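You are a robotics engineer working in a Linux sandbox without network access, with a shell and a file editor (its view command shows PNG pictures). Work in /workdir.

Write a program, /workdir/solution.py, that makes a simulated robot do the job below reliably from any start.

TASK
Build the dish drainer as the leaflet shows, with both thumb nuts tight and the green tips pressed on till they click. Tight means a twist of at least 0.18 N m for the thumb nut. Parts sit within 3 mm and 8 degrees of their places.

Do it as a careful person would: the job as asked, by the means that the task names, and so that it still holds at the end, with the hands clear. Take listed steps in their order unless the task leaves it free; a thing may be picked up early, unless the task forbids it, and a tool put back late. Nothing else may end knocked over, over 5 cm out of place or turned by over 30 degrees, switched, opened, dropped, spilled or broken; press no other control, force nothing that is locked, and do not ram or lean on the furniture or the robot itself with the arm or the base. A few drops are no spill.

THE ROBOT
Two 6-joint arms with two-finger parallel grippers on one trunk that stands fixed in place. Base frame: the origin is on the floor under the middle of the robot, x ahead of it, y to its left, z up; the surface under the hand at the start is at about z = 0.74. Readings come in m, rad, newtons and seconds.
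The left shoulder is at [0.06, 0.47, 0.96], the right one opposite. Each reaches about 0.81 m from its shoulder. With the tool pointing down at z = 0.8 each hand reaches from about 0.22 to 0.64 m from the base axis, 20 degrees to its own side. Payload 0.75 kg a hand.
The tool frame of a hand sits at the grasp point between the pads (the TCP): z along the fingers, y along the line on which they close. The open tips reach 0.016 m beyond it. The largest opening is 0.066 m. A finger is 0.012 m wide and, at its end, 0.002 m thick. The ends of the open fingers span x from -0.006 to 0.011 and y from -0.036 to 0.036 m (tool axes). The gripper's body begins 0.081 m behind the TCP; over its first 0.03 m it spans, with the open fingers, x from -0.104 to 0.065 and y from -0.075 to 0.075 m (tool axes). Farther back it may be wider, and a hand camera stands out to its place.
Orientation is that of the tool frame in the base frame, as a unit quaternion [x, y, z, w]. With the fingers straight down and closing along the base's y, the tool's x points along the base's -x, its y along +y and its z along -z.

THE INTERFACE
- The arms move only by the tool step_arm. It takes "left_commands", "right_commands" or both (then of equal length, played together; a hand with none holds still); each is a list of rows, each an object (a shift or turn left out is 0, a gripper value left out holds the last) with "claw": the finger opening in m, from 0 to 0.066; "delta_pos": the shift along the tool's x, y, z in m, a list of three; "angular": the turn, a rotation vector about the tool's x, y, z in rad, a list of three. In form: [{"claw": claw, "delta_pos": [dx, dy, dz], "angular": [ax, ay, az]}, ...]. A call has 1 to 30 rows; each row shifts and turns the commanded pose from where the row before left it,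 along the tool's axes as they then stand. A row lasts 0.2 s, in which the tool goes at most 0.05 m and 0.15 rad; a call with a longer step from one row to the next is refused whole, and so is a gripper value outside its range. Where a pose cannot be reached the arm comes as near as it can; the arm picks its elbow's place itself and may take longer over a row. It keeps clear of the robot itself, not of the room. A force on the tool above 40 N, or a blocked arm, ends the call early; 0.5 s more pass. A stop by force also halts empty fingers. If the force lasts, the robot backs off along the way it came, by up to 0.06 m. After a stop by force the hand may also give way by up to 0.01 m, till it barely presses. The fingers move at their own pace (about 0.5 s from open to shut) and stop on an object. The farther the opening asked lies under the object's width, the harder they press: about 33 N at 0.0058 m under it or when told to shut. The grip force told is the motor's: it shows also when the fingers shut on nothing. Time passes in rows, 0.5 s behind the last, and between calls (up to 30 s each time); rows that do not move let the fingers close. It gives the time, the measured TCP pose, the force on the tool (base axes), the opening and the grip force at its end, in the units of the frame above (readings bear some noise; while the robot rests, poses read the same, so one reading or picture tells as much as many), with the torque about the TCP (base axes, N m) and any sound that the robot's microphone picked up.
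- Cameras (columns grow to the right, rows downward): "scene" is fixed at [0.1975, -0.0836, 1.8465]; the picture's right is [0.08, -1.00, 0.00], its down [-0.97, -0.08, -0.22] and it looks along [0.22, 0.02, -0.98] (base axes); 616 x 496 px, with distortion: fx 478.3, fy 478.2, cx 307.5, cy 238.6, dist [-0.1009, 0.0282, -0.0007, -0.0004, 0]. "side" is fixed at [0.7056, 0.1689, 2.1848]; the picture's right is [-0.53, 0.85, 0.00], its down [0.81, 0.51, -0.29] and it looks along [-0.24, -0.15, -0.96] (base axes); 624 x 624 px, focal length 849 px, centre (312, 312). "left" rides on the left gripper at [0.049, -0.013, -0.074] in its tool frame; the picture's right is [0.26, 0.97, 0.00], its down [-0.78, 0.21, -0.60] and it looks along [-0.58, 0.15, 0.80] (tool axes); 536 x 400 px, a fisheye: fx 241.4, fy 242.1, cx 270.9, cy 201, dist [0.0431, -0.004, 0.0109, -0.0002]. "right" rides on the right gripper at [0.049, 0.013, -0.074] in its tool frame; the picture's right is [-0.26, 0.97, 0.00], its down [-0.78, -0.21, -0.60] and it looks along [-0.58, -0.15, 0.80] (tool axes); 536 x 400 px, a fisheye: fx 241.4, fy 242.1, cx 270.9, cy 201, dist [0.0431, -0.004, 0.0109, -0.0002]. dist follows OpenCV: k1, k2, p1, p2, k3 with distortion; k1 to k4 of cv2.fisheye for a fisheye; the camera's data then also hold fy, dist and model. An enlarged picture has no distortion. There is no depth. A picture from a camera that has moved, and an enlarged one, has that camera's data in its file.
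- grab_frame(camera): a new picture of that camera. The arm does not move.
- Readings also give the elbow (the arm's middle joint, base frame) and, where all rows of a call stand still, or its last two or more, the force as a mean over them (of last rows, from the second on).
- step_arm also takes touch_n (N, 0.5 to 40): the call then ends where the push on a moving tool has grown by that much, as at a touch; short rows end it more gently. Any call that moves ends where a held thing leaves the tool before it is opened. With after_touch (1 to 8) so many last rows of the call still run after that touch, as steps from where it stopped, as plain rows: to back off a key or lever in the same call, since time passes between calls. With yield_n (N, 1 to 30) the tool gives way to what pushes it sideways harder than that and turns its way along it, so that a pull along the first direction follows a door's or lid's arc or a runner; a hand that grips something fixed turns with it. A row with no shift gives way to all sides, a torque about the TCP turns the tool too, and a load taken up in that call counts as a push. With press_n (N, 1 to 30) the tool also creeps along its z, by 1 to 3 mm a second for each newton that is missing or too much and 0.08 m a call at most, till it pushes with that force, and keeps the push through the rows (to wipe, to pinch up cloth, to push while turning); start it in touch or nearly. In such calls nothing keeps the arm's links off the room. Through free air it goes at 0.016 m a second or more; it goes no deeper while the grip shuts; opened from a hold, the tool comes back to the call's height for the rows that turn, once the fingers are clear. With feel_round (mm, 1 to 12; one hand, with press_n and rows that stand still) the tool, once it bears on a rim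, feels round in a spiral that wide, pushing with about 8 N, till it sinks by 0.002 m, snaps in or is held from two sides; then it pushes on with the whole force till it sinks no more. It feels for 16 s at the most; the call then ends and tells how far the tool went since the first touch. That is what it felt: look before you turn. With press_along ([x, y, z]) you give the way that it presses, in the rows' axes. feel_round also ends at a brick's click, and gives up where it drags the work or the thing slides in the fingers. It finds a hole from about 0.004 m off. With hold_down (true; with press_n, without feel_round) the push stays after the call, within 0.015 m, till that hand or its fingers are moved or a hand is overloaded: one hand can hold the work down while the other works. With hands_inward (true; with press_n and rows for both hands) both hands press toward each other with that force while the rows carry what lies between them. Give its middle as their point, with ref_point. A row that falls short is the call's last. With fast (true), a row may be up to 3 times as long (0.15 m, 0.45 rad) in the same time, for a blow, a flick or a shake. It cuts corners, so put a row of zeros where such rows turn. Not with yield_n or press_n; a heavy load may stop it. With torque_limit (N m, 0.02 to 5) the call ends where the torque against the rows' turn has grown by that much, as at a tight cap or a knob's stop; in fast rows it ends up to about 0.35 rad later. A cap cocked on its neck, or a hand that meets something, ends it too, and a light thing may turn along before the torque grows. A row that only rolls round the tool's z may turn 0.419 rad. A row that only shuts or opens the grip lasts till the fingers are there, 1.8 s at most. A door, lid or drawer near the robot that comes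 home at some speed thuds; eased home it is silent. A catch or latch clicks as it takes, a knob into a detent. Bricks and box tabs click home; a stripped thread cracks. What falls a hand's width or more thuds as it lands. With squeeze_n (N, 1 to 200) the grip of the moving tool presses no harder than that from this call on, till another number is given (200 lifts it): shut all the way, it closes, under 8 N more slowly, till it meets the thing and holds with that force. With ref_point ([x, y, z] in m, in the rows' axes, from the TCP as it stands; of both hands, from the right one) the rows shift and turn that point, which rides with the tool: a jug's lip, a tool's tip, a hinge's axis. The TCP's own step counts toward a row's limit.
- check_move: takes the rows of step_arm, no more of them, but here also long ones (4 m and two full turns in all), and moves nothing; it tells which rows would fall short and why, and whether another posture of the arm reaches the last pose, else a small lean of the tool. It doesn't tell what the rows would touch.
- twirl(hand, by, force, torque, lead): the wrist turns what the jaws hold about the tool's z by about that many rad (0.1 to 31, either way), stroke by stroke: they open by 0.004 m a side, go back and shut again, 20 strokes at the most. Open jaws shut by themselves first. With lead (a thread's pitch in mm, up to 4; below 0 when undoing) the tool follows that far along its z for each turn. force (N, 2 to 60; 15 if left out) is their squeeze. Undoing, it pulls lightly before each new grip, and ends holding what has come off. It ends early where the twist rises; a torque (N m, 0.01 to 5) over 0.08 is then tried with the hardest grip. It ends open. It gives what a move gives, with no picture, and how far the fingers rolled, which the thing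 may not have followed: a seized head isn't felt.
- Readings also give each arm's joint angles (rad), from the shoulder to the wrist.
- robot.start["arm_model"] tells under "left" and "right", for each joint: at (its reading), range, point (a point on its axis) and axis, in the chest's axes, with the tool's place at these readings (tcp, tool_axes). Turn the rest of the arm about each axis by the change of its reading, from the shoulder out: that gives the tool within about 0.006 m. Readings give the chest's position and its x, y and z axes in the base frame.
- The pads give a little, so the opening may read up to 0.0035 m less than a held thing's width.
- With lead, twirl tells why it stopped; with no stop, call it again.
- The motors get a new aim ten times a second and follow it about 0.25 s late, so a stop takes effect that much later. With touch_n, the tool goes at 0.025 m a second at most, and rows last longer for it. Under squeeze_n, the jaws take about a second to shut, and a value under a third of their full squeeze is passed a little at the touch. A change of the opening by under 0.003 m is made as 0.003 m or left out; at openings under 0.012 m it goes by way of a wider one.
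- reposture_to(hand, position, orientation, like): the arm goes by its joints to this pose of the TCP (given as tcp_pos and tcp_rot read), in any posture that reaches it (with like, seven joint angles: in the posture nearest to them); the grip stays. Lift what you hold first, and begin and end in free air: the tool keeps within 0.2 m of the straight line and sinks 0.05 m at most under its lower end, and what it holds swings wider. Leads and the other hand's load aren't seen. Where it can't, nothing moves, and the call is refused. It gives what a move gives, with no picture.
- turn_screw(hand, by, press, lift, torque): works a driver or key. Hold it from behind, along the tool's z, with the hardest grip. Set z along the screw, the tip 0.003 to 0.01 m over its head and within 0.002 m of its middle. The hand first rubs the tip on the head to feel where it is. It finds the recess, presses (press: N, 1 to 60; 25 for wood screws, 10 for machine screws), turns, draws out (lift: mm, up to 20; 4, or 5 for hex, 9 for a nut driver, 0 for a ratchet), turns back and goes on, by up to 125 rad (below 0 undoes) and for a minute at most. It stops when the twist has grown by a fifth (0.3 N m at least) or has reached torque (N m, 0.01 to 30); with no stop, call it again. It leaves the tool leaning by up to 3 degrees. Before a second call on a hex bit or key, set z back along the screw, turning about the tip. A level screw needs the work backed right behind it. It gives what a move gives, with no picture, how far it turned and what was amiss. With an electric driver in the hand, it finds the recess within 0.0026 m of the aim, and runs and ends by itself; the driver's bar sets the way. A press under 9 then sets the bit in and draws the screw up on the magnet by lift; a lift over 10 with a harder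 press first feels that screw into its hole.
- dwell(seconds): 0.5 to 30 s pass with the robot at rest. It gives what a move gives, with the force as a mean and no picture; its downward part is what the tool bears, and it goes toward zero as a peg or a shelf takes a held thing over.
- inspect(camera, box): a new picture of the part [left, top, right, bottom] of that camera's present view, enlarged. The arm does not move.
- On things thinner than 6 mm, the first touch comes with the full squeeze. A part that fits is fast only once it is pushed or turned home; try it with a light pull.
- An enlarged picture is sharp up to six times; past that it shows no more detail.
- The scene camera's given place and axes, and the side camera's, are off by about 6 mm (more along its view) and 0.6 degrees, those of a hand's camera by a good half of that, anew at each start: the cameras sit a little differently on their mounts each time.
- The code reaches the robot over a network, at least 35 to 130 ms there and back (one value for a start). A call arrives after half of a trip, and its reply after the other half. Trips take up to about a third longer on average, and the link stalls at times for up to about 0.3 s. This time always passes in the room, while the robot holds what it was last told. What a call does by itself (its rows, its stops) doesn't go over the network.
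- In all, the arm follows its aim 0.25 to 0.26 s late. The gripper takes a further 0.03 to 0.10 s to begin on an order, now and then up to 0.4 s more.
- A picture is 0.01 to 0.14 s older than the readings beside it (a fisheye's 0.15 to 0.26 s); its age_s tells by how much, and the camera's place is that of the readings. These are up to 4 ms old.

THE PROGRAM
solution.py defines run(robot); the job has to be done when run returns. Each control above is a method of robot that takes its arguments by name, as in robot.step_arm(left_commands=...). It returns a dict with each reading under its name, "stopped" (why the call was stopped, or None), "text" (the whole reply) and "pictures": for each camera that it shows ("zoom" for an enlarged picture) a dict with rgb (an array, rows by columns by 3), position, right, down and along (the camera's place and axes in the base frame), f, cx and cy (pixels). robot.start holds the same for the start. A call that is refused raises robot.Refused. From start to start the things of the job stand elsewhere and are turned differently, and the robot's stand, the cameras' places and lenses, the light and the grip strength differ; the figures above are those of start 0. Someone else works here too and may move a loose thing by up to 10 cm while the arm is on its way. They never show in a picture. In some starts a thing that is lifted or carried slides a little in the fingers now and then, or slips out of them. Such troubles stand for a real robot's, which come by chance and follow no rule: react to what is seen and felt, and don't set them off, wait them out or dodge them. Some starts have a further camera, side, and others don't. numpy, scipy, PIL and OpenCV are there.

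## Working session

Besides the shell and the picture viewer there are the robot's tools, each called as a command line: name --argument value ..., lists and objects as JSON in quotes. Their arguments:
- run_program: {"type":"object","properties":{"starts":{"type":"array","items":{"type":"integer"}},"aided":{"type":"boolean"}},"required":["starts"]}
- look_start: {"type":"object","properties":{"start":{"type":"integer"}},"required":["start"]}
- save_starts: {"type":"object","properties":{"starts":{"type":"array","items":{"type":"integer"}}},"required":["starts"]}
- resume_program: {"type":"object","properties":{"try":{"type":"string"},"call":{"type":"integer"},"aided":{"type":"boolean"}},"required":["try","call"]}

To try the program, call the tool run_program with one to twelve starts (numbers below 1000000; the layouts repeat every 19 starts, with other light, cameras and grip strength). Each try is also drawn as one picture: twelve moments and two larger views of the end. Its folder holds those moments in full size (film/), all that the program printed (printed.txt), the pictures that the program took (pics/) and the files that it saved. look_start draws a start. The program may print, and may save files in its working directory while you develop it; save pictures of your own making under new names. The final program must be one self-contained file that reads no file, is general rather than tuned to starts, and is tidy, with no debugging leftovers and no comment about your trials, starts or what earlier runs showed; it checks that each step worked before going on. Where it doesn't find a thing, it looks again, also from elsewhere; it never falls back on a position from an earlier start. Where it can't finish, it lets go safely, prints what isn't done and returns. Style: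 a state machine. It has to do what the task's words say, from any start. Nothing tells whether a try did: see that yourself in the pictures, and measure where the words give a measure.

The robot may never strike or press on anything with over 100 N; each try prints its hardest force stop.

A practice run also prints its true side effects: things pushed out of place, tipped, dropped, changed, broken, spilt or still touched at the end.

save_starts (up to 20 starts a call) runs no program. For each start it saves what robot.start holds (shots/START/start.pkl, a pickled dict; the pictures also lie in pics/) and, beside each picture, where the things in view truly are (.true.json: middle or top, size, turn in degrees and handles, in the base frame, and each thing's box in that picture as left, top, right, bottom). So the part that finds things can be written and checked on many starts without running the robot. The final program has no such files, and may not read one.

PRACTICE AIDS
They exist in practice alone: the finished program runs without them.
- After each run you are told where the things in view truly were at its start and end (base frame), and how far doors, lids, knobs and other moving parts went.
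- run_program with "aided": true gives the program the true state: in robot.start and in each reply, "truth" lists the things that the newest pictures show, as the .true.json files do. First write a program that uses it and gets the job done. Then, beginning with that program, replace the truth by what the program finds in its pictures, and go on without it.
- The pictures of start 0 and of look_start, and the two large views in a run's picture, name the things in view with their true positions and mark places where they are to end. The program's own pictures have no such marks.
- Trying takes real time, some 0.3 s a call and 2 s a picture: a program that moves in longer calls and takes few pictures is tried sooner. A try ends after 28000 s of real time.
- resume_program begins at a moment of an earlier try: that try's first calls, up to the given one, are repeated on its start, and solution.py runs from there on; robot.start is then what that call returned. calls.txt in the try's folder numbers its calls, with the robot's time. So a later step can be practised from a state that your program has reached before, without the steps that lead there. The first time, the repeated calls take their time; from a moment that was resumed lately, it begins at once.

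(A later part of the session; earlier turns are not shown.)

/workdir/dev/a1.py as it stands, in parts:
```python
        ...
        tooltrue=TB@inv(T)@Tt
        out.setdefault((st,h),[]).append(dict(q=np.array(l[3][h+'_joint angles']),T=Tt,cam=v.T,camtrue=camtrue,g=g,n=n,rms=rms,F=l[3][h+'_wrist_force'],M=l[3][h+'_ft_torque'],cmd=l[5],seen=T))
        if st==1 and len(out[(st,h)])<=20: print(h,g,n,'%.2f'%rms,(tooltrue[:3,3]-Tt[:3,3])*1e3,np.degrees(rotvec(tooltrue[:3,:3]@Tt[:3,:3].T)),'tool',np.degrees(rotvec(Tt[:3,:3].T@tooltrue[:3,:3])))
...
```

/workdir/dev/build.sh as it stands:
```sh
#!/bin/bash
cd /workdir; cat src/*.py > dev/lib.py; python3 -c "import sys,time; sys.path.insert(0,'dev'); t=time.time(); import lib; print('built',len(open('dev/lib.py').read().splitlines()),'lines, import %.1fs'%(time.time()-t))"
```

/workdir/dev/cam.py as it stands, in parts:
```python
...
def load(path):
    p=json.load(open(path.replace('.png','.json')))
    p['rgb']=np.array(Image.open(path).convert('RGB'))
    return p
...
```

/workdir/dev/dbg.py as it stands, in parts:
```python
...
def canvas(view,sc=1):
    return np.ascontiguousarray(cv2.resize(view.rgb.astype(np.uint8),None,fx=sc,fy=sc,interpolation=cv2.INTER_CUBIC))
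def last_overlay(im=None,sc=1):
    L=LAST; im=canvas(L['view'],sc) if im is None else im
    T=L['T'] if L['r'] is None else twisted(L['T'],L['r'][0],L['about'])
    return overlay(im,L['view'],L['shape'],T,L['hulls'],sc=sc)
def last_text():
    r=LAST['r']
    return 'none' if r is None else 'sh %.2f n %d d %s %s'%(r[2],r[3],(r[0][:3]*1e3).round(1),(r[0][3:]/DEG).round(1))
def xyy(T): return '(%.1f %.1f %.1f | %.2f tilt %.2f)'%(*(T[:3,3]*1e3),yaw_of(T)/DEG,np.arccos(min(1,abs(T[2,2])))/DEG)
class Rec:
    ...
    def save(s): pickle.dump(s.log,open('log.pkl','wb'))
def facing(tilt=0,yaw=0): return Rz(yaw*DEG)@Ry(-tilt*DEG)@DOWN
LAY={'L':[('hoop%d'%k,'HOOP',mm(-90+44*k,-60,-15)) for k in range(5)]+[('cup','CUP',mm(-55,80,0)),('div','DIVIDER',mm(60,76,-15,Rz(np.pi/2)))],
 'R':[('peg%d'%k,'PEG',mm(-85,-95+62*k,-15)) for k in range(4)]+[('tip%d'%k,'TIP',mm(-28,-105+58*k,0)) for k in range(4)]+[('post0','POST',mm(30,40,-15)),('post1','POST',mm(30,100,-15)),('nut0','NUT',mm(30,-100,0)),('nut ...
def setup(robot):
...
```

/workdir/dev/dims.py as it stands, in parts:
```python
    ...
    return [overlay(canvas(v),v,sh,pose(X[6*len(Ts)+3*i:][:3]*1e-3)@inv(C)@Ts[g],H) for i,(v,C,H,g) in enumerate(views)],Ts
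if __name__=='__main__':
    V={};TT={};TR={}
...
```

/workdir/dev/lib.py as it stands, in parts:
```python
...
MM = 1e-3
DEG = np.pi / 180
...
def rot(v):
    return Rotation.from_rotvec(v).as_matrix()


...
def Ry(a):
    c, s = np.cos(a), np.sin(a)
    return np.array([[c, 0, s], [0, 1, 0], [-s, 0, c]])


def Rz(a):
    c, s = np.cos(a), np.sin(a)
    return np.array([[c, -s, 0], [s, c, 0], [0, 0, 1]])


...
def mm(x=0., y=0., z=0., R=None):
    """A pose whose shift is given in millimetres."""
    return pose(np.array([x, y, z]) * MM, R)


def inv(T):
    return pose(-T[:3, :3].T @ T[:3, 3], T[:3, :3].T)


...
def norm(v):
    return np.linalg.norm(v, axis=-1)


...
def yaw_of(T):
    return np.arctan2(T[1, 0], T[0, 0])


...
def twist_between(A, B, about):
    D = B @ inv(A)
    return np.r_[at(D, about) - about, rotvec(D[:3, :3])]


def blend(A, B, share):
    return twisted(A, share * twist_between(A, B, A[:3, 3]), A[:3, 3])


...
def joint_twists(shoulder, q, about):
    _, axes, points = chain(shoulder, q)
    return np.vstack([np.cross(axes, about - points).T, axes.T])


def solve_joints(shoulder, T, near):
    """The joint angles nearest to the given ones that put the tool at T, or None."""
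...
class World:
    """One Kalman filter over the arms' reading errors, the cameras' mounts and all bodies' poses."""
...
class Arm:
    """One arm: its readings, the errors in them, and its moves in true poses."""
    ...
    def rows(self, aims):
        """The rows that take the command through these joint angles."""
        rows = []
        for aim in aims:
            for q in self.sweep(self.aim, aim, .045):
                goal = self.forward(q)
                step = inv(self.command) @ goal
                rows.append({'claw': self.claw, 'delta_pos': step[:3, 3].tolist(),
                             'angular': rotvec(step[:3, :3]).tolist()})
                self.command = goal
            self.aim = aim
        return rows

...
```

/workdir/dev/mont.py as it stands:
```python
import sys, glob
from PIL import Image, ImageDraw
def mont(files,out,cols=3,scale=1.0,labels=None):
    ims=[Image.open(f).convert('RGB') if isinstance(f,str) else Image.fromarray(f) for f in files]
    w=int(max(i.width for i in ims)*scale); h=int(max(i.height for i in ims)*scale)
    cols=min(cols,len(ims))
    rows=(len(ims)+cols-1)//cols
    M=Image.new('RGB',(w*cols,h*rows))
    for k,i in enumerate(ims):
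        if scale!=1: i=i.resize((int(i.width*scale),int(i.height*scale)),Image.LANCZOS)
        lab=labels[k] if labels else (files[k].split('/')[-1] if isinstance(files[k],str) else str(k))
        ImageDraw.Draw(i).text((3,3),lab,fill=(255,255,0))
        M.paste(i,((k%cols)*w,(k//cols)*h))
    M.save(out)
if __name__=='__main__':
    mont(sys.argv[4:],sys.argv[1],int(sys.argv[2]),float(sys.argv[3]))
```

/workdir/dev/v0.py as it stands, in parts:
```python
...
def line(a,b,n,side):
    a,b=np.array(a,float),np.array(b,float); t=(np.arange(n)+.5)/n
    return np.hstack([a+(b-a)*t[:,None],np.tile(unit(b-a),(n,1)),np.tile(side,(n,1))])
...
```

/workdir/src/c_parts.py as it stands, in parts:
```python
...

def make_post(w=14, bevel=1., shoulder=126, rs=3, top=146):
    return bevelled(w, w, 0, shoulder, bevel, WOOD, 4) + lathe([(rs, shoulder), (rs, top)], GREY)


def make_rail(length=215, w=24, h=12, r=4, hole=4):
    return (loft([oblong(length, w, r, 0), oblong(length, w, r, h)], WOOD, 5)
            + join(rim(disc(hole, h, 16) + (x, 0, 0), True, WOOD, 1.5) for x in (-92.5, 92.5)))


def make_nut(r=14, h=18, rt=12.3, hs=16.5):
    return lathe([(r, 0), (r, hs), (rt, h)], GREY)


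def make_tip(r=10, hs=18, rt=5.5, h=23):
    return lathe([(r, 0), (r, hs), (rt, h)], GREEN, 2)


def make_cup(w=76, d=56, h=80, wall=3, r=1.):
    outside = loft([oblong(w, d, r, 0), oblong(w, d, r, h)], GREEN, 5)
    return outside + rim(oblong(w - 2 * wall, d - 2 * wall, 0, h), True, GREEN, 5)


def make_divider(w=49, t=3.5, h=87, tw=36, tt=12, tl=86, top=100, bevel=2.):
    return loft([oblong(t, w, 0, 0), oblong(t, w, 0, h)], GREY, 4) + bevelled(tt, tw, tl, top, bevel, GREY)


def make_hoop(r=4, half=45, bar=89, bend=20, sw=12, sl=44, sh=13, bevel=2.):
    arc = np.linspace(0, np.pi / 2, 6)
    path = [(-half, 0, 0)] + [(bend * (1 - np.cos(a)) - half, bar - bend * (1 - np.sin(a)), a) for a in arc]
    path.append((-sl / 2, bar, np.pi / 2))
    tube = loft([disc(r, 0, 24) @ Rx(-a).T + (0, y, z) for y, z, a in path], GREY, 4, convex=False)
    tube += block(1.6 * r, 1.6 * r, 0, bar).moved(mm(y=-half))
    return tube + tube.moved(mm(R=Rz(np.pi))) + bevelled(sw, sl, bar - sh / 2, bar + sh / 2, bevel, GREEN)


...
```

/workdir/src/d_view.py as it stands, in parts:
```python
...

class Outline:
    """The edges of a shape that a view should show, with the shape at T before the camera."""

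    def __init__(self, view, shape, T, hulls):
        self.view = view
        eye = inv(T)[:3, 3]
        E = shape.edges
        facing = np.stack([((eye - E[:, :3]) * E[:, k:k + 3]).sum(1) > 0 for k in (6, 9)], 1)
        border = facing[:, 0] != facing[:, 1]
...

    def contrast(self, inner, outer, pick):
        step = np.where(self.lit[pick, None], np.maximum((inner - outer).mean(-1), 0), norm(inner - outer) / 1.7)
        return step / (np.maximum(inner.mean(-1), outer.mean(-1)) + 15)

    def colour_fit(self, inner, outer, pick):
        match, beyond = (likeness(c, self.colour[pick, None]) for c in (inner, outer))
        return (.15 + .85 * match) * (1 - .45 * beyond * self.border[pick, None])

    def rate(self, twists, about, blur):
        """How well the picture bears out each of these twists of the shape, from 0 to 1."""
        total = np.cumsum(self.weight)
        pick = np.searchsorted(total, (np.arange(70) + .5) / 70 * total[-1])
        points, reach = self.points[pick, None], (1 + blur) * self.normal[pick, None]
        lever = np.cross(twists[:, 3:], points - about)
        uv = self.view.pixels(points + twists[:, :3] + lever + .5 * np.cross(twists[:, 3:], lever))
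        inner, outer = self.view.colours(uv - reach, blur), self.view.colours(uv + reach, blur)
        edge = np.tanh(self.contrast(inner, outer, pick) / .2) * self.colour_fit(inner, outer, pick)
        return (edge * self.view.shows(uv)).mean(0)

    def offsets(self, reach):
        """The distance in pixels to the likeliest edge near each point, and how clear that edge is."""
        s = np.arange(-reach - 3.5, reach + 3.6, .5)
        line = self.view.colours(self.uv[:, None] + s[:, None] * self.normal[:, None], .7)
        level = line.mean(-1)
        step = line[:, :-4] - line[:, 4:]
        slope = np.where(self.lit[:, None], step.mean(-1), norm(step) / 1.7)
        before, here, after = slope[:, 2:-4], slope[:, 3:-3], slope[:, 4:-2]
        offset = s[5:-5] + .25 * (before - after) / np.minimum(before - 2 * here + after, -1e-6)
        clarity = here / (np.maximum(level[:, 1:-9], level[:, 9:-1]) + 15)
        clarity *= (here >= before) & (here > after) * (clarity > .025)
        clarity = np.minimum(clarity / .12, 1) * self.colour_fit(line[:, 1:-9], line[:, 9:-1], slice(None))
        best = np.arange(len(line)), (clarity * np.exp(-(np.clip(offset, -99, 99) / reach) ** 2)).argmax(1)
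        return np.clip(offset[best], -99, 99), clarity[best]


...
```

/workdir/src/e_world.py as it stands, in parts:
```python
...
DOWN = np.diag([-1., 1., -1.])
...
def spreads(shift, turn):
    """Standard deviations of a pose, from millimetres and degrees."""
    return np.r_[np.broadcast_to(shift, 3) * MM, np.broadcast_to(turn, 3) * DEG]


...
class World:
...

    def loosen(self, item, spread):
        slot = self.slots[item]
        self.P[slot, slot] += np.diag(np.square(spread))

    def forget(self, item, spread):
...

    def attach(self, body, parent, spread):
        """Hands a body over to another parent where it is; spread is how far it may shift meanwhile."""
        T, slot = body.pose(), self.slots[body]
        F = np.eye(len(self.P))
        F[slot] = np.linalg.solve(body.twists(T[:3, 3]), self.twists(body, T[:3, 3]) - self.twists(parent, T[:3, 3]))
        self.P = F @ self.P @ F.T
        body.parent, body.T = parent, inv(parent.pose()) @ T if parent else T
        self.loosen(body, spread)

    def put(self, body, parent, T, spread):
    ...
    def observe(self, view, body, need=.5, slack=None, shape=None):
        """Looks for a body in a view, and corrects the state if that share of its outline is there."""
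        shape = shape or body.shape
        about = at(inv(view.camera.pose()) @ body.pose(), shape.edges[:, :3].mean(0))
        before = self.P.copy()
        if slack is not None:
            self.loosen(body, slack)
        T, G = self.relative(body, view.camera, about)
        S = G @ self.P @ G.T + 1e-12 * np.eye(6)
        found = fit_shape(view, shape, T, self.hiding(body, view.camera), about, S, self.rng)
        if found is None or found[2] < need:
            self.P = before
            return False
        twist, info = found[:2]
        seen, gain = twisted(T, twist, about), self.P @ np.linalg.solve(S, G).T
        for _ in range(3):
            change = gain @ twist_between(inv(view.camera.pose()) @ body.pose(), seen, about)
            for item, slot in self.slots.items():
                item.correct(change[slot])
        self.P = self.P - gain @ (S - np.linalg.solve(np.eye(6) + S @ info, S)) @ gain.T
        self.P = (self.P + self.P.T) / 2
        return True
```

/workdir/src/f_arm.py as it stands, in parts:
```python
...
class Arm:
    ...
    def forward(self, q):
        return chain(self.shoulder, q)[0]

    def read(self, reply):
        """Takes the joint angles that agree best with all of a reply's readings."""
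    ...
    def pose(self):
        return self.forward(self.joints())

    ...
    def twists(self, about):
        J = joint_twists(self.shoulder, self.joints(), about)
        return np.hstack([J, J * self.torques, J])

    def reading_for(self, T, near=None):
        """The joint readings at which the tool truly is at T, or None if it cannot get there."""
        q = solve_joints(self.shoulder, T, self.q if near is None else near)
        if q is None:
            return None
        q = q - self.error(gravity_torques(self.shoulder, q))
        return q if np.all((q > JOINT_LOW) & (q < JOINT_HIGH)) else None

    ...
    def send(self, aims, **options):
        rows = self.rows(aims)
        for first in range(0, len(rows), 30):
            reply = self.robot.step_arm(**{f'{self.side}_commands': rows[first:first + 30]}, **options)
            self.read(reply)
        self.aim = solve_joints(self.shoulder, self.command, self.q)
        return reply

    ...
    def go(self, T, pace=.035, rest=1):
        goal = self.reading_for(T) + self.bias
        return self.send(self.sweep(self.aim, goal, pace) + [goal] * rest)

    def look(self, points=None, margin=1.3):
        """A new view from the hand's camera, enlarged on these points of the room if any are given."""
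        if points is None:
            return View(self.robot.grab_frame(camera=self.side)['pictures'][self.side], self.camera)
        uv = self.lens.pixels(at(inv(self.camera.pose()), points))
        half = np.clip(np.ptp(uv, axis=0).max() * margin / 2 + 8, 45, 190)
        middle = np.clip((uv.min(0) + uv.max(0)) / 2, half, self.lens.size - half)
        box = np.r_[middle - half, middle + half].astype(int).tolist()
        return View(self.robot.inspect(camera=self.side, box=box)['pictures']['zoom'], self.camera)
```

View /workdir/pics/m.png

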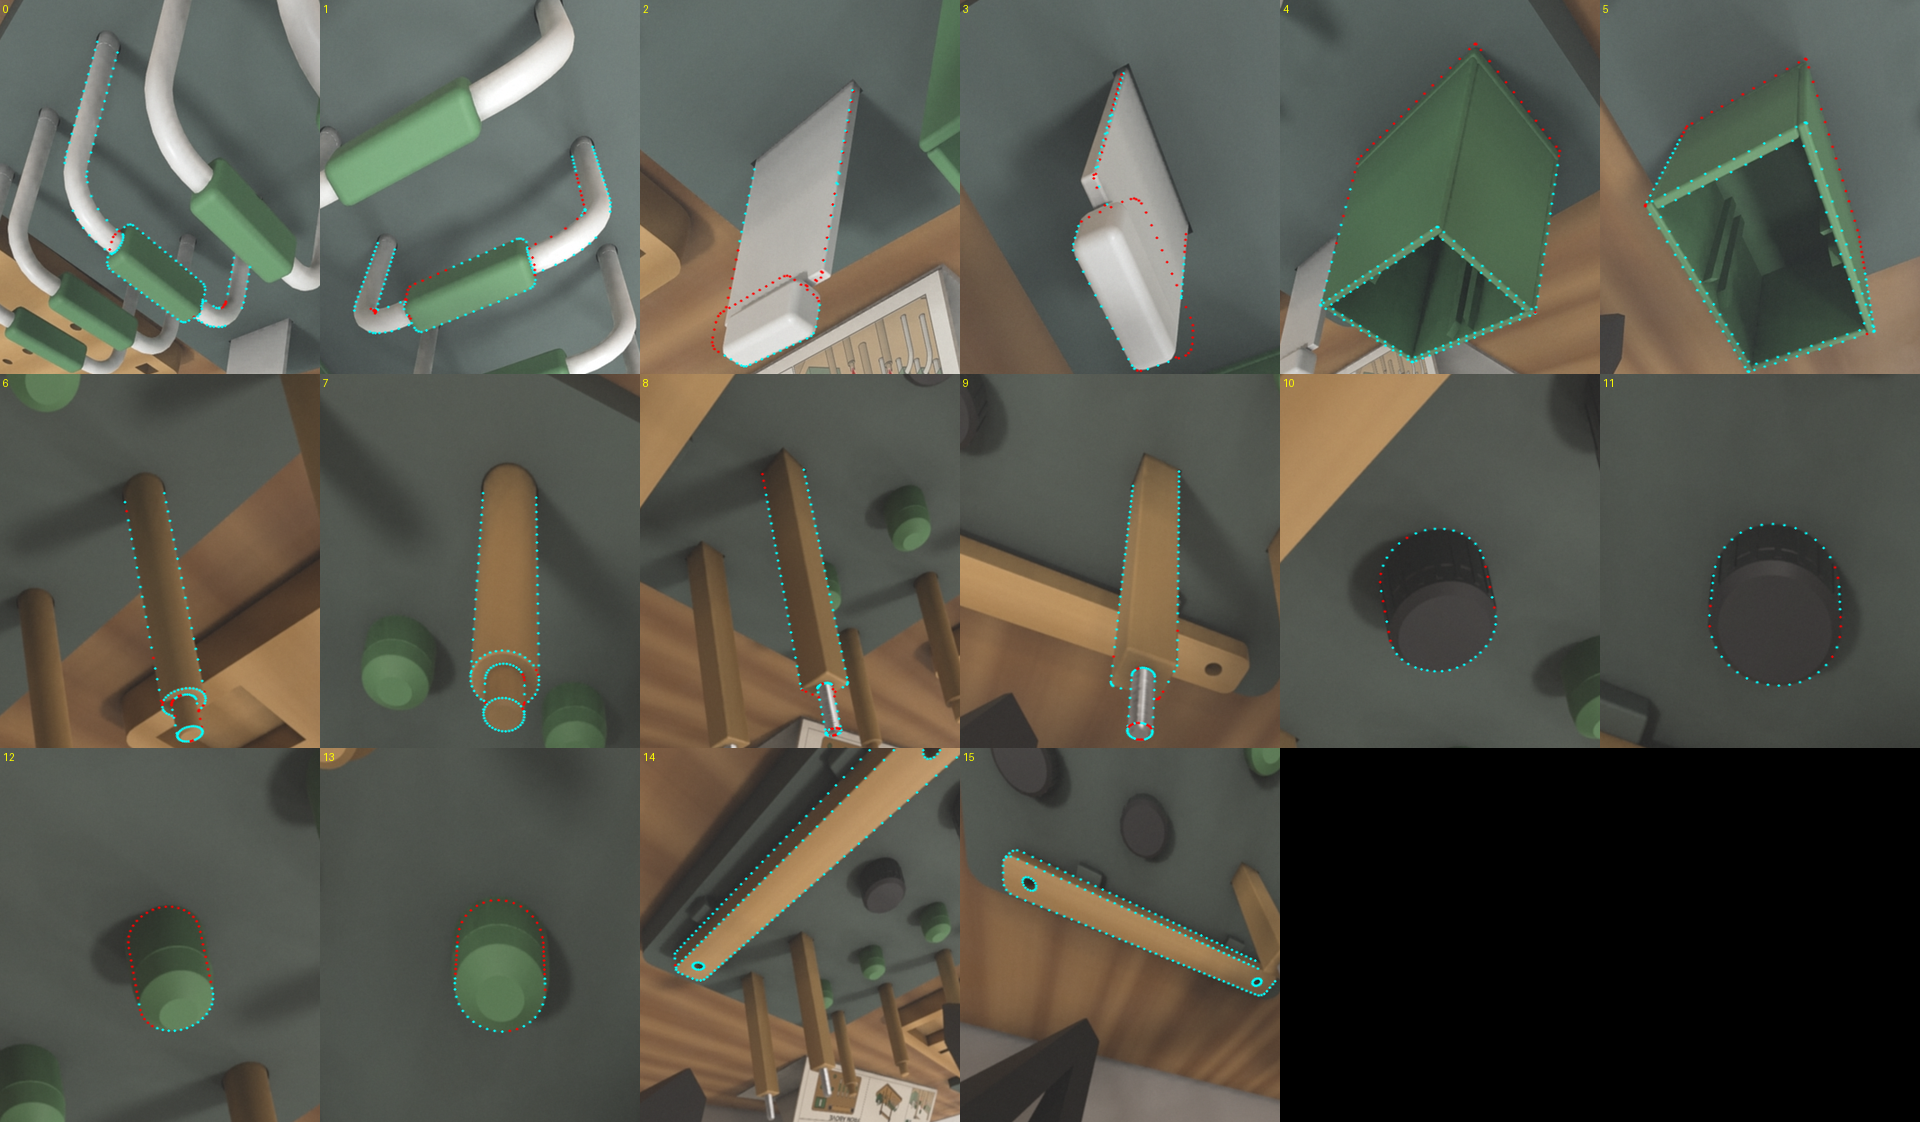

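```bash
cd /workdir; python3 - <<'E'
p='src/c_parts.py'; s=open(p).read()
s=s.replace("r=14, h=18, rt=12.3, hs=16.5","r=14, h=18, rt=12.2, hs=16.2")
s=s.replace("r=10, hs=18, rt=5.5, h=23","r=9.6, hs=19.6, rt=5.2, h=23")
s=s.replace("bar=89, bend=20, sw=12, sl=44, sh=13, bevel=2.","bar=88.3, bend=18, sw=12, sl=44, sh=16, bevel=2.6")
s=s.replace("shoulder=126, rs=3, top=146","shoulder=125.5, rs=3, top=145.3")
s=s.replace("length=215, w=24, h=12, r=4, hole=4","length=215, w=24, h=12, r=5.5, hole=4.1")
s=s.replace("w=76, d=56, h=80, wall=3, r=1.","w=75.8, d=55.8, h=80, wall=2.8, r=.6")
s=s.replace("w=49, t=3.5, h=87, tw=36, tt=12, tl=86, top=100, bevel=2.","w=48.6, t=4, h=87, tw=36, tt=12, tl=86.5, top=100, bevel=2.5")
open(p,'w').write(s)
p='src/d_view.py'; s=open(p).read()
s=s.replace('''class Outline:''','''def strength(step, lit):
    """The size of steps in colour. Lit faces' borders count by their drop in brightness alone."""
    mean = step.mean(-1)
    return np.where(lit[:, None], mean, np.hypot(mean, 1.5 * norm(step - mean[..., None])))


class Outline:''')
s=s.replace('''    def contrast(self, inner, outer, pick):
        step = np.where(self.lit[pick, None], np.maximum((inner - outer).mean(-1), 0), norm(inner - outer) / 1.7)
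        return step / (np.maximum(inner.mean(-1), outer.mean(-1)) + 15)

''','')
s=s.replace('''        edge = np.tanh(self.contrast(inner, outer, pick) / .2) * self.colour_fit(inner, outer, pick)
''','''        contrast = strength(inner - outer, self.lit[pick]) / (np.maximum(inner, outer).mean(-1) + 15)
        edge = np.tanh(np.maximum(contrast, 0) / .2) * self.colour_fit(inner, outer, pick)
''')
s=s.replace('''        step = line[:, :-4] - line[:, 4:]
        slope = np.where(self.lit[:, None], step.mean(-1), norm(step) / 1.7)
''','''        slope = strength(line[:, :-4] - line[:, 4:], self.lit)
''')
open(p,'w').write(s)
p='src/e_world.py'; s=open(p).read()
s=s.replace('''    def loosen(self, item, spread):
        slot = self.slots[item]
        self.P[slot, slot] += np.diag(np.square(spread))
''','''    def loosen(self, item, spread, frame=None):
        """Adds doubt about an item: along its own axes, or along and about those of another frame."""
        root, slot = np.diag(spread), self.slots[item]
        if frame is not None:
            root = np.linalg.solve(item.twists(frame[:3, 3]), np.kron(np.eye(2), frame[:3, :3]) @ root)
        self.P[slot, slot] += root @ root.T
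''')
s=s.replace('''    def attach(self, body, parent, spread):
        """Hands a body over to another parent where it is; spread is how far it may shift meanwhile."""''','''    def attach(self, body, parent):
        """Hands a body over to another parent, where it is."""''').replace('''if parent else T
        self.loosen(body, spread)
''','''if parent else T
''')
s=s.replace("self.loosen(body, slack)","self.loosen(body, *slack)")
open(p,'w').write(s)
p='src/f_arm.py'; s=open(p).read()
s=s.replace('''    def look(self''','''    def line(self, start, T, pace):
        """Aims that take the tool straight from the pose start to T."""
        twist = twist_between(start, T, start[:3, 3])
        count = int(max(norm(twist[:3]) / pace, norm(twist[3:]) / .1)) + 1
        return [self.reading_for(blend(start, T, (k + 1) / count)) + self.bias for k in range(count)]

    def slide(self, T, pace=.015, rest=1):
        aims = self.line(self.goal, T, pace)
        self.goal = T
        return self.send(aims + aims[-1:] * rest)

    def settle(self, T, point=None, within=.5 * MM, tries=8):
        point = T[:3, 3] if point is None else point
        self.goal = T
        for _ in range(tries):
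            miss = twist_between(T, self.pose(), point)
            if norm(miss[:3] * [1, 1, .5]) < within and norm(miss[3:]) < .7 * DEG:
                break
            goal = self.reading_for(T)
            self.bias += .8 * (goal - self.q)
            self.send([goal + self.bias])
        return _

    def set_claw(self, width):
        self.claw = width
        return self.send([self.aim] * 3)

    def look(self''').replace("        goal = self.reading_for(T) + self.bias\n","        self.goal = T\n        goal = self.reading_for(T) + self.bias\n")
open(p,'w').write(s)
p='dev/dbg.py'; s=open(p).read()
s=s.replace("mm(60,76,-15,Rz(np.pi/2))","mm(59.5,79.5,-15,Rz(np.pi/2)@Ry(-2.5*DEG))")
s+='''
class Lab:
    def __init__(s,robot):
        s.robot=Rec(robot); s.w,s.A,s.B=setup(s.robot); s.f=open('out.txt','w'); s.ims=[]; s.L,s.R=s.A['left'],s.A['right']
    def P(s,*a): print('%.0f'%s.robot.last['clock'],*a,file=s.f,flush=True)
    def see(s,a,names,zoom=None,slack=None,keep=True):
        v=a.look(zoom); im=canvas(v)
        for n in names:
            ok=s.w.observe(v,s.B[n],.4,slack if n==names[-1] else None); last_overlay(im)
            if keep or not ok: s.P(a.side,n,ok,last_text(),xyy(s.B[n].pose()))
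        if keep: s.ims.append(im)
    def at(s,a,pt,dist,tilt,yaw):
        R=facing(tilt,yaw); T=pose(pt-R[:,2]*dist,R)
        if a.reading_for(T) is None: return False
        a.go(T,rest=2); return True
    def calib(s,a):
        g=a.sign; b=s.B['base'].pose()[:3,3]; t='L' if g>0 else 'R'
        for dx,dy,d,ti,ya in((.02,.06,.2,25,-30*g),(0,.1,.17,0,50*g),(0,.08,.17,15,-80*g),(.0,.03,.15,35,-45*g)):
            if s.at(a,b+[dx,dy*g,0],d,ti,ya): s.see(a,['base'],keep=False)
        for ti,ya in((30,0),(0,0)):
            if s.at(a,s.B[t].pose()[:3,3]+[.02,0,0],.22,ti,ya): s.see(a,[t],keep=False)
    def pts(s,n): return at(s.B[n].pose(),s.B[n].shape.edges[:,:3])
    def end(s):
        s.robot.save()
        for k in range(0,len(s.ims),12): mont(s.ims[k:k+12],'m%d.png'%(k//12),4,.9)
'''
open(p,'w').write(s)
E
dev/build.sh
cat > solution.py <<'E'
import sys; sys.path.insert(0,'/workdir/dev')
from dbg import *
def run(robot):
    x=Lab(robot)
    try: work(x)
    finally: x.end()
def work(x):
    L,R,B,w,P=x.L,x.R,x.B,x.w,x.P
    x.calib(L); x.calib(R)
    peg=B['peg0']; grip=mm(0,0,88,Rz(np.pi/2)@DOWN); up=lambda T,z: mm(z=z)@T
    R.claw=.035; R.go(up(peg.pose()@grip,60)); x.see(R,['R']); x.see(R,['peg0'],x.pts('peg0'))
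    G=peg.pose()@grip; R.slide(up(G,5)); P('settle',R.settle(G))
    R.set_claw(0); P('w',R.width,R.grip)
    w.attach(peg,R); slip=lambda:(spreads((1,1,1),(1,2,1)),R.pose())
    R.slide(up(G,30),.006); x.see(R,['peg0'],x.pts('peg0'),slip()); P('in hand',xyy(peg.T),xyy(peg.T@mm(z=88)))
    R.slide(up(G,120))
    H=B['base'].pose()@mm(130,-82,0)
    def tool(dx,dy,z):
        Hh=B['base'].pose()@mm(130+dx,-82+dy,z); Hh[:3,:3]=Hh[:3,:3]@Rz(yaw_of(inv(Hh)@peg.pose())); return Hh@inv(peg.T)
    def rel(): 
        T=inv(B['base'].pose()@mm(130,-82,0))@peg.pose(); return '%s tilt %s'%((T[:3,3]*1e3).round(2),(T[:2,2]/DEG).round(1))
    R.go(tool(0,0,120)); R.slide(tool(0,0,40))
    # left camera from the side
    f=peg.pose()[:3,3]; Rl=facing(50,-90); T=pose(f-Rl[:,2]*.10+[0,0,.02],Rl)
    if L.reading_for(T) is not None:
        L.go(up(T,60)); L.go(T,rest=2); x.see(L,['base']); x.see(L,['peg0'],f+np.eye(3)*.01); L.go(up(T,80)); L.go(pose((.35,.35,1.),DOWN))
    R.slide(tool(0,0,6))
    for dx,dy in((0,0),(.6,0),(0,.6),(1.2,0),(0,-1.2),(-1.8,0),(0,1.8),(2.5,0),(0,0)):
        x.see(R,['base'],keep=False); x.see(R,['peg0'],x.pts('peg0'),(spreads(.2,.3),R.pose()),keep=dx==0==dy)
        n=R.settle(tool(dx,dy,2.5),peg.pose()[:3,3],.35*MM); a=rel()
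        R.slide(tool(dx,dy,-1),.0015); b=rel(); r=R.slide(tool(dx,dy,-10),.002)
        P((dx,dy),n,'hover',a,'| -1',b,'| -10',rel(),r['right_wrist_force'])
        R.slide(tool(dx,dy,12),.005); R.slide(tool(dx,dy,4),.004)
    for dx,dy in((2,0),(0,-2.5)):
        x.see(R,['base'],keep=False); x.see(R,['peg0'],x.pts('peg0'),(spreads(.2,.3),R.pose()),keep=False)
        R.settle(tool(dx,dy,2.),peg.pose()[:3,3]); P('feel from',rel())
        r=x.robot.step_arm(right_commands=[{}]*10,press_n=8,feel_round=4); R.read(r); P(rel(),{k:v for k,v in r.items() if not k.startswith(('left_','right_','chest','text'))},r['text'][-300:])
        R.command=R.forward(R.q); R.aim=R.q.copy(); R.goal=R.pose(); x.see(R,['base','peg0'],slack=slip())
        R.slide(tool(dx,dy,12),.005); P('up',rel()); R.settle(tool(0,0,8))
E
```

```text
built 733 lines, import 0.5s
```

run_program --starts '[1]'

```text
start 1: the program ran to its end; ended at 242 s after 215 calls; force stops 0; side effects: dryer peg0 is still touched; picture: runs/010_start1/film.png
truly, at the start (base frame, m): dish drainer base middle [0.4, 0.015, 0.752], turned -92.0 degrees; plate hoop middle [0.368, 0.415, 0.793], turned -90.0 degrees; plate hoop middle [0.368, 0.371, 0.793], turned -90.0 degrees; plate hoop middle [0.368, 0.327, 0.793], turned -90.0 degrees; plate hoop middle [0.368, 0.283, 0.793], turned -90.0 degrees; plate hoop middle [0.368, 0.239, 0.793], turned -90.0 degrees; bottle peg middle [0.335, -0.248, 0.801], turned -90.0 degrees; bottle peg middle [0.397, -0.248, 0.801], turned -90.0 degrees; bottle peg middle [0.459, -0.248, 0.801], turned -90.0 degrees; bottle peg middle [0.521, -0.247, 0.801], turned -90.0 degrees; rail post middle [0.53, -0.362, 0.818], turned -90.0 degrees; rail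 post middle [0.47, -0.363, 0.818], turned -90.0 degrees; cloth rail middle [0.43, -0.423, 0.774], turned 0.0 degrees; cutlery cup middle [0.508, 0.38, 0.8], turned -90.0 degrees; cup divider middle [0.505, 0.265, 0.795], turned 0.0 degrees; peg tip middle [0.325, -0.305, 0.771], turned -90.0 degrees
truly, at the end (base frame, m): dish drainer base middle [0.396, 0.02, 0.752], turned -94.0 degrees; plate hoop middle [0.368, 0.415, 0.793], turned -90.0 degrees; plate hoop middle [0.368, 0.371, 0.793], turned -90.0 degrees; plate hoop middle [0.368, 0.327, 0.793], turned -90.0 degrees; plate hoop middle [0.368, 0.283, 0.793], turned -90.0 degrees; plate hoop middle [0.368, 0.239, 0.793], turned -90.0 degrees; bottle peg middle [0.314, -0.108, 0.821], turned -77.0 degrees; bottle peg middle [0.397, -0.248, 0.801], turned -90.0 degrees; bottle peg middle [0.459, -0.248, 0.801], turned -90.0 degrees; bottle peg middle [0.521, -0.247, 0.801], turned -90.0 degrees; rail post middle [0.53, -0.362, 0.818], turned -90.0 degrees; rail post middle [0.47, -0.363, 0.818], turned -90.0 degrees; cloth rail middle [0.43, -0.423, 0.774], turned 0.0 degrees; cutlery cup middle [0.508, 0.38, 0.8], turned -90.0 degrees; cup divider middle [0.505, 0.265, 0.795], turned 0.0 degrees; peg tip middle [0.325, -0.305, 0.771], turned -90.0 degrees
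```

```bash
cd /workdir; d=$(ls -d runs/* | tail -1); cut -c1-420 $d/out.txt; cp $d/m0.png pics/m.png
```

```text
38 right R True sh 0.99 n 68 d [ 1.3 -0.2 -0.2] [0. 0. 0.] (425.9 -338.7 760.1 | -90.48 tilt 0.00)
38 right peg0 True sh 0.88 n 64 d [ 0.4  0.3 -0. ] [-0.1  0.1 -0.1] (332.2 -252.6 745.2 | -90.34 tilt 0.17)
46 settle 7
48 w 0.0126 33.1
50 right peg0 True sh 0.79 n 53 d [-0.3  0.2 -0.6] [-0.6  0.8 -0.2] (332.4 -252.6 773.8 | -89.75 tilt 0.72)
50 in hand (-0.7 0.6 87.7 | -90.59 tilt 0.78) (0.4 0.3 -0.3 | -90.59 tilt 0.78)
61 left base True sh 0.99 n 136 d [0.7 0.5 0.6] [-0.1  0.1  0. ] (400.6 9.3 765.0 | -93.20 tilt 0.01)
61 left peg0 True sh 0.98 n 24 d [-0.3  0.6  0.6] [ 0.1 -0.7 -0.6] (315.2 -114.0 816.3 | -90.34 tilt 0.95)
69 right peg0 True sh 0.60 n 53 d [-0.1  0.   0.1] [-0.1 -0.1 -0.2] (317.7 -111.5 781.6 | -90.34 tilt 1.25)
78 (0, 0) 7 hover [-1.25  0.42  3.02] tilt [0.2 0.1] | -1 [-3.06  2.33  2.59] tilt [ 0.6 -0.2] | -10 [-6.73  4.97  0.39] tilt [ 1.3 -0.7] [-1.0, -0.5, 13.4]
90 (0.6, 0) 7 hover [ 1.14 -0.89  1.92] tilt [-0.1  0.1] | -1 [ 1.08 -0.6   1.86] tilt [-0.  0.] | -10 [-2.52  2.25  1.53] tilt [ 0.7 -0.6] [1.1, 0.5, 10.6]
101 (0, 0.6) 6 hover [0.13 0.39 2.32] tilt [-0.2 -0. ] | -1 [-1.23  3.39  1.43] tilt [ 0.1 -0.2] | -10 [-6.04  8.41  0.75] tilt [ 1.1 -0.9] [-2.2, -1.4, 16.5]
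114 (1.2, 0) 7 hover [0.21 1.34 3.65] tilt [ 0.2 -0. ] | -1 [-1.74  3.53  3.33] tilt [ 0.7 -0.4] | -10 [-3.96  6.61  0.47] tilt [ 1.2 -0.9] [-1.3, -1.8, 12.4]
126 (0, -1.2) 7 hover [ 0.12 -1.84  2.23] tilt [-0.1  0.1] | -1 [-0.88 -0.41  2.2 ] tilt [ 0.1 -0.2] | -10 [-4.28  5.53  1.75] tilt [ 1. -1.] [-0.8, -1.0, 3.6]
138 (-1.8, 0) 7 hover [-1.68 -2.12  1.64] tilt [-0.1  0.2] | -1 [-1.68 -1.8   0.65] tilt [-0.1  0.1] | -10 [-5.02  2.2  -0.4 ] tilt [ 0.6 -0.6] [-0.7, -2.6, 14.2]
151 (0, 1.8) 7 hover [0.85 2.37 1.99] tilt [-0.1  0. ] | -1 [-0.64  4.03  2.28] tilt [ 0.2 -0.2] | -10 [-3.56  8.84  1.49] tilt [ 1.1 -0.7] [-0.2, -1.8, 8.4]
154 right peg0 False sh 0.28 n 46 d [-0.4 -0.3 -0.1] [ 0.2 -0.3  0. ] (317.7 -115.9 770.8 | -93.89 tilt 0.29)
163 (2.5, 0) 7 hover [0.36 2.9  5.23] tilt [ 0.3 -0.5] | -1 [0.09 3.43 1.85] tilt [ 0.3 -0.5] | -10 [-2.88  6.76 -0.62] tilt [ 0.8 -1.1] [-0.8, -1.0, 13.4]
166 right peg0 True sh 0.59 n 49 d [ 0.3 -0.5 -0.4] [0.8 0.2 0.6] (312.8 -116.5 766.2 | -94.59 tilt 0.59)
175 (0, 0) 7 hover [ 0.58 -0.72  1.5 ] tilt [-0.1  0.3] | -1 [ 0.63 -0.43  1.34] tilt [-0.1  0.2] | -10 [-2.8   1.31 -0.99] tilt [ 0.5 -0.2] [-0.5, 1.6, 11.0]
178 right peg0 False sh 0.26 n 54 d [0.4 0.  0. ] [-0.1  0.8  0.2] (307.1 -116.7 767.7 | -94.37 tilt 0.71)
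185 feel from [ 2.95 -0.68  2.8 ] tilt [-0.2  0.2]
203 [-0.68  9.71 -3.18] tilt [ 1.4 -0.9] {'stopped': None, 'clock': 202.6, "right joints allow a turn about the tool's z of": [1.92, -4.014], 'the right tool went since the first touch': [0.0004, -0.0014, -0.0039], 'pictures': {}} 58, 0.998]
right_elbow: [0.1621, -0.3241, 1.209]
right joints allow a turn about the tool's z of: [1.92, -4.014]
the right tool went since the first touch: [0.0004, -0.0014, -0.0039]
chest position: [-0.0001, 0.0001, 0.96]
chest axes: [[1.0, 0.0, 0.0002], [0.0, 1.0, -0.0001], [-0.0002, 0.0001, 1.0]]
203 right base True sh 0.89 n 192 d [0.  0.1 0.2] [-0.  0. -0.] (400.9 8.8 765.0 | -93.27 tilt 0.00)
203 right peg0 True sh 0.70 n 42 d [-1.3 -2.5 -1.7] [ 3.6 -0.8 -1. ] (313.9 -116.8 761.7 | -94.16 tilt 3.00)
204 up [8.05 7.77 7.09] tilt [0.2 0.6]
210 right peg0 False sh 0.21 n 49 d [-0.7  0.3  0.1] [-0.4 -1.7  0.3] (314.1 -114.4 772.9 | -95.08 tilt 0.60)
216 feel from [ 0.58 -3.55  0.55] tilt [-0.4  0.1]
234 [-2.89  4.1  -6.  ] tilt [ 0.8 -1.2] {'stopped': None, 'clock': 234.2, "right joints allow a turn about the tool's z of": [1.92, -4.189], 'the right tool went since the first touch': [-0.0002, 0.0001, -0.0031], 'pictures': {}} .911, 1.117]
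right_elbow: [0.1541, -0.322, 1.2109]
right joints allow a turn about the tool's z of: [1.92, -4.189]
the right tool went since the first touch: [-0.0002, 0.0001, -0.0031]
chest position: [-0.0, -0.0001, 0.96]
chest axes: [[1.0, 0.0, 0.0001], [0.0, 1.0, 0.0001], [-0.0001, -0.0001, 1.0]]
234 right base True sh 0.40 n 186 d [-0.2  0.2  0.2] [-0. -0. -0.] (401.0 8.8 765.0 | -93.26 tilt 0.00)
234 right peg0 True sh 0.57 n 44 d [-1.9  1.1  0.7] [-3.9 -2.3 -1.1] (319.6 -119.3 759.4 | -96.57 tilt 5.06)
236 up [ -8.84 -15.96   1.71] tilt [-0.3  0.6]
```

View /workdir/pics/m.png

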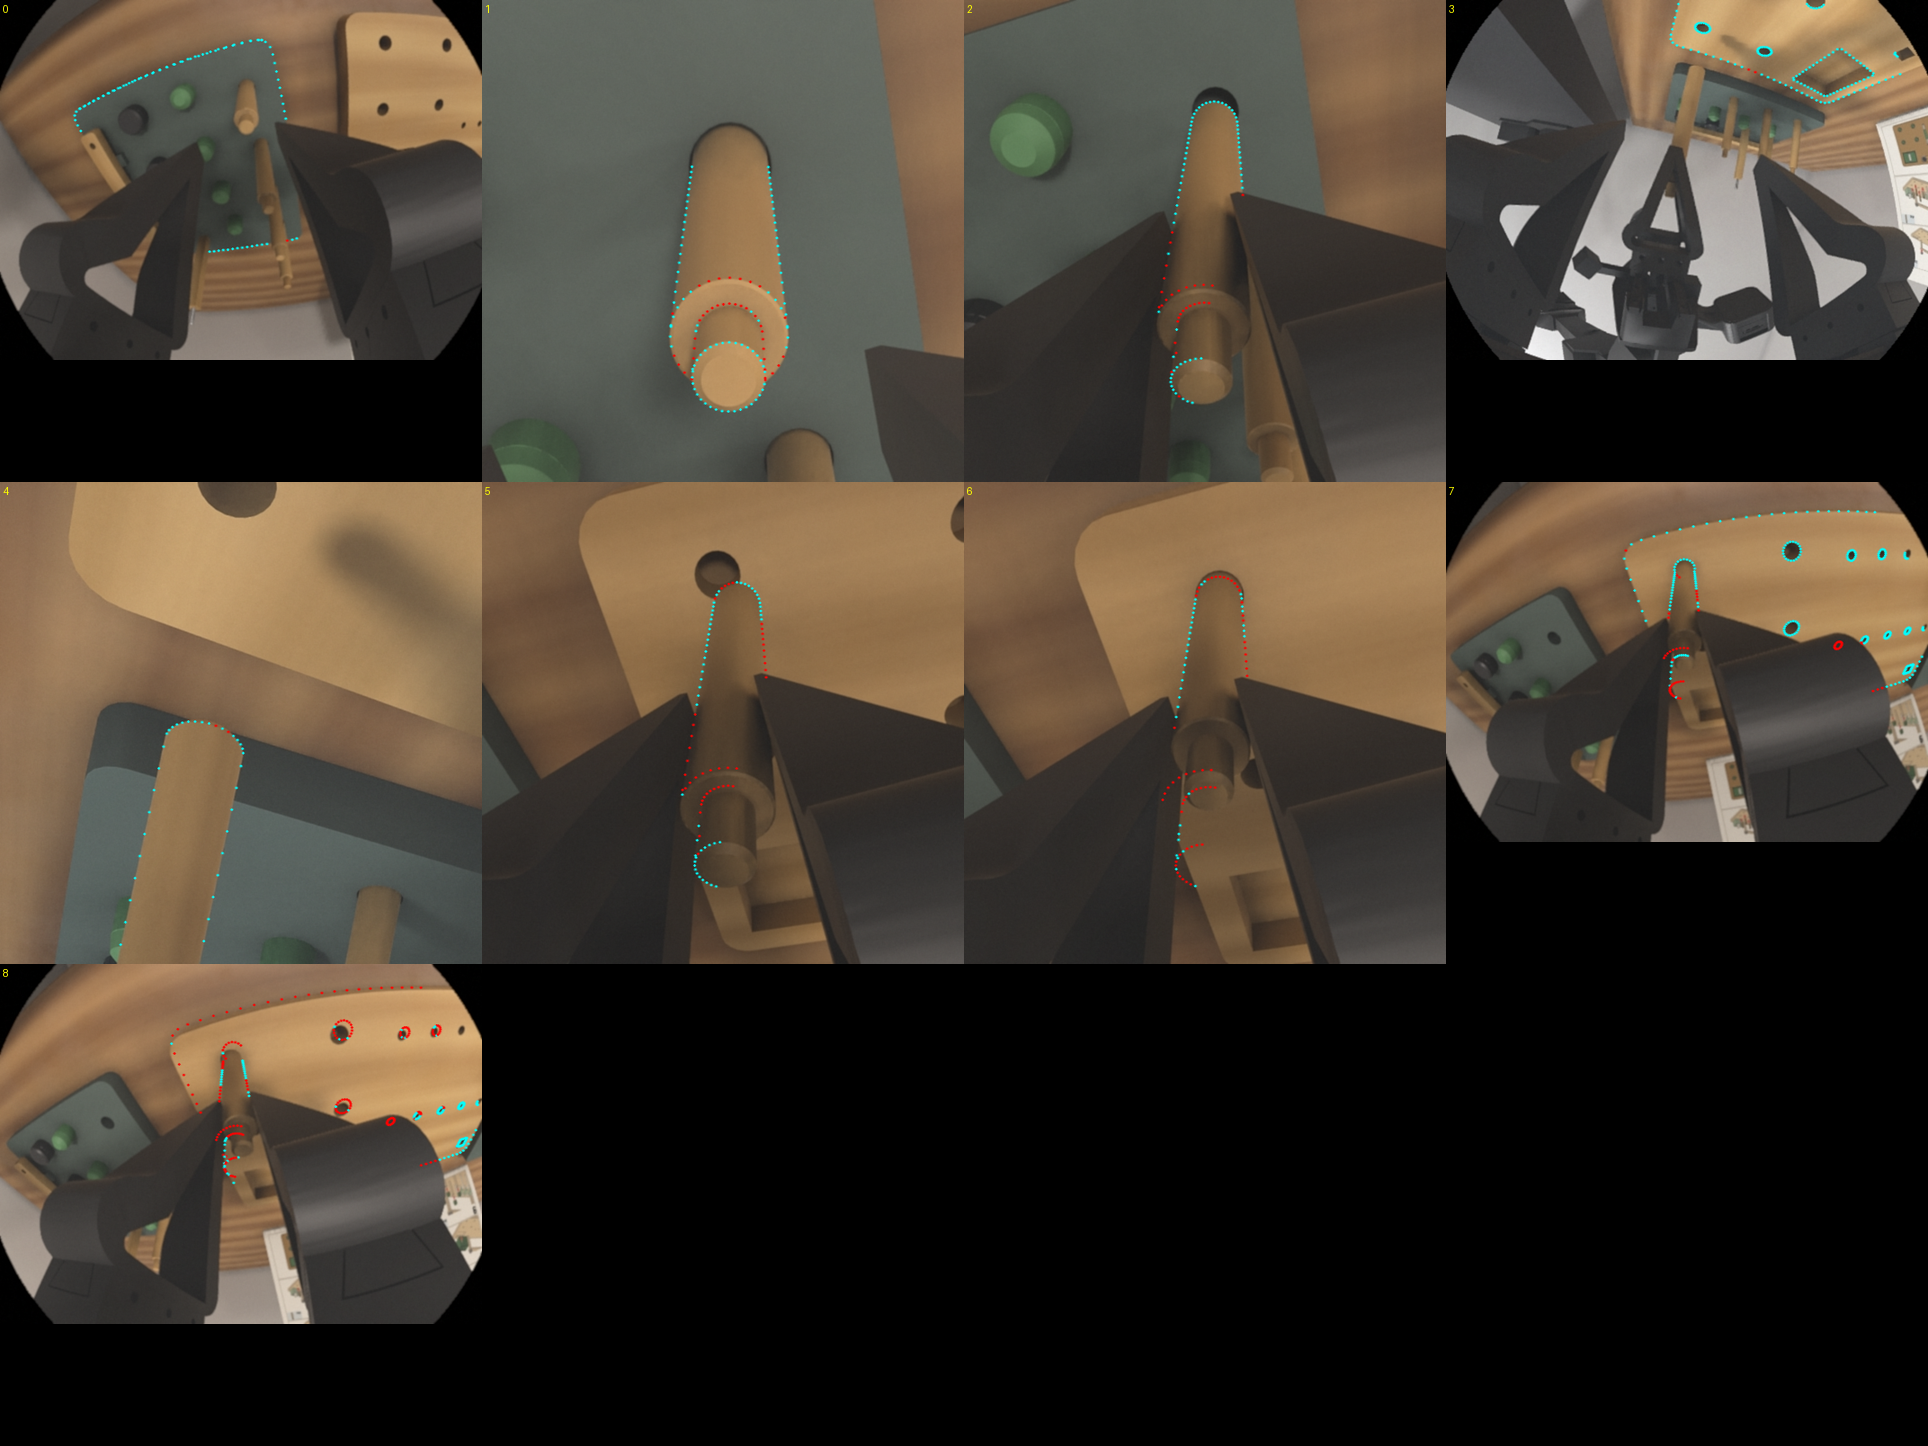

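```bash
cd /workdir/dev; cat > fr.py <<'E'
from dbg import *
def series(path,side):
    log=pickle.load(open(path,'rb'))
    class RB: start=log[0][2]
    w=World(); a=Arm(RB,w,side); C=a.command.copy(); out=[]
    for k,kw,r in log:
        if k=='step_arm' and side+'_commands' in kw:
            if 'press_n' in kw: break
            for row in kw[side+'_commands']: C=C@pose(row.get('delta_pos',(0,0,0)),rot(row.get('angular',(0,0,0))))
            a.read(r); aim=solve_joints(a.shoulder,C,a.q); T=a.forward(a.q)
            tau=joint_twists(a.shoulder,a.q,T[:3,3]).T@np.r_[r[side+'_wrist_force'],r[side+'_ft_torque']]
            out.append(np.r_[r['clock'],aim,a.q,tau,a.torques])
    return np.array(out)
def plot(series,fn,W=1800,H=260):
    im=np.full((H*len(series),W,3),255,np.uint8)
    for i,(name,ys) in enumerate(series):
        lo,hi=min(np.min(y) for y in ys),max(np.max(y) for y in ys); f=lambda y:int(H*i+H-8-(y-lo)/(hi-lo+1e-9)*(H-16))
        if lo<0<hi: cv2.line(im,(0,f(0)),(W,f(0)),(200,200,200))
        for y,c in zip(ys,((255,0,0),(0,0,255),(0,160,0),(0,0,0))):
            p=np.array([(int(40+k*(W-50)/len(y)),f(v)) for k,v in enumerate(y)]); cv2.polylines(im,[p],False,c,1,cv2.LINE_AA)
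            for u in p: cv2.circle(im,tuple(int(t) for t in u),2,c,-1)
        cv2.putText(im,'%s %.1f..%.1f'%(name,lo,hi),(3,H*i+14),0,.5,(0,0,0)); cv2.line(im,(0,H*i),(W,H*i),(0,0,0))
    Image.fromarray(im).save(fn)
if __name__=='__main__':
    D=series('/workdir/runs/010_start1/log.pkl','right'); D=D[D[:,0]>66][:85]
    aim,q,tau=D[:,1:7],D[:,7:13],D[:,13:19]; S=[]
    for j in range(6):
        e=aim[:,j]-q[:,j]; k,b=np.polyfit(e,-tau[:,j],1); res=-tau[:,j]-k*e-b
        print(j,'kp %.1f'%k,'zero at %.1f mrad'%(-b/k*1e3),'res %.3f Nm = %.1f mrad'%(res.std(),res.std()/k*1e3),'e sd %.1f'%(e.std()*1e3),'grav %.2f'%D[:,19+j].mean())
        m=q[:,j].mean(); S.append(('j%d'%j,[(aim[:,j]-m)*1e3,(q[:,j]-m)*1e3]))
    plot(S,'/workdir/pics/m.png')
E
python3 fr.py
```

```text
0 kp 61.5 zero at 0.3 mrad res 0.266 Nm = 4.3 mrad e sd 5.2 grav 0.00
1 kp 100.4 zero at -14.3 mrad res 1.190 Nm = 11.9 mrad e sd 10.6 grav 7.16
2 kp 158.0 zero at 6.7 mrad res 0.963 Nm = 6.1 mrad e sd 6.2 grav 3.32
3 kp 30.9 zero at 10.6 mrad res 0.158 Nm = 5.1 mrad e sd 4.7 grav 0.00
4 kp 64.5 zero at -7.6 mrad res 0.642 Nm = 10.0 mrad e sd 6.8 grav 0.02
5 kp 0.9 zero at -5.5 mrad res 0.032 Nm = 35.8 mrad e sd 4.3 grav 0.00
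```

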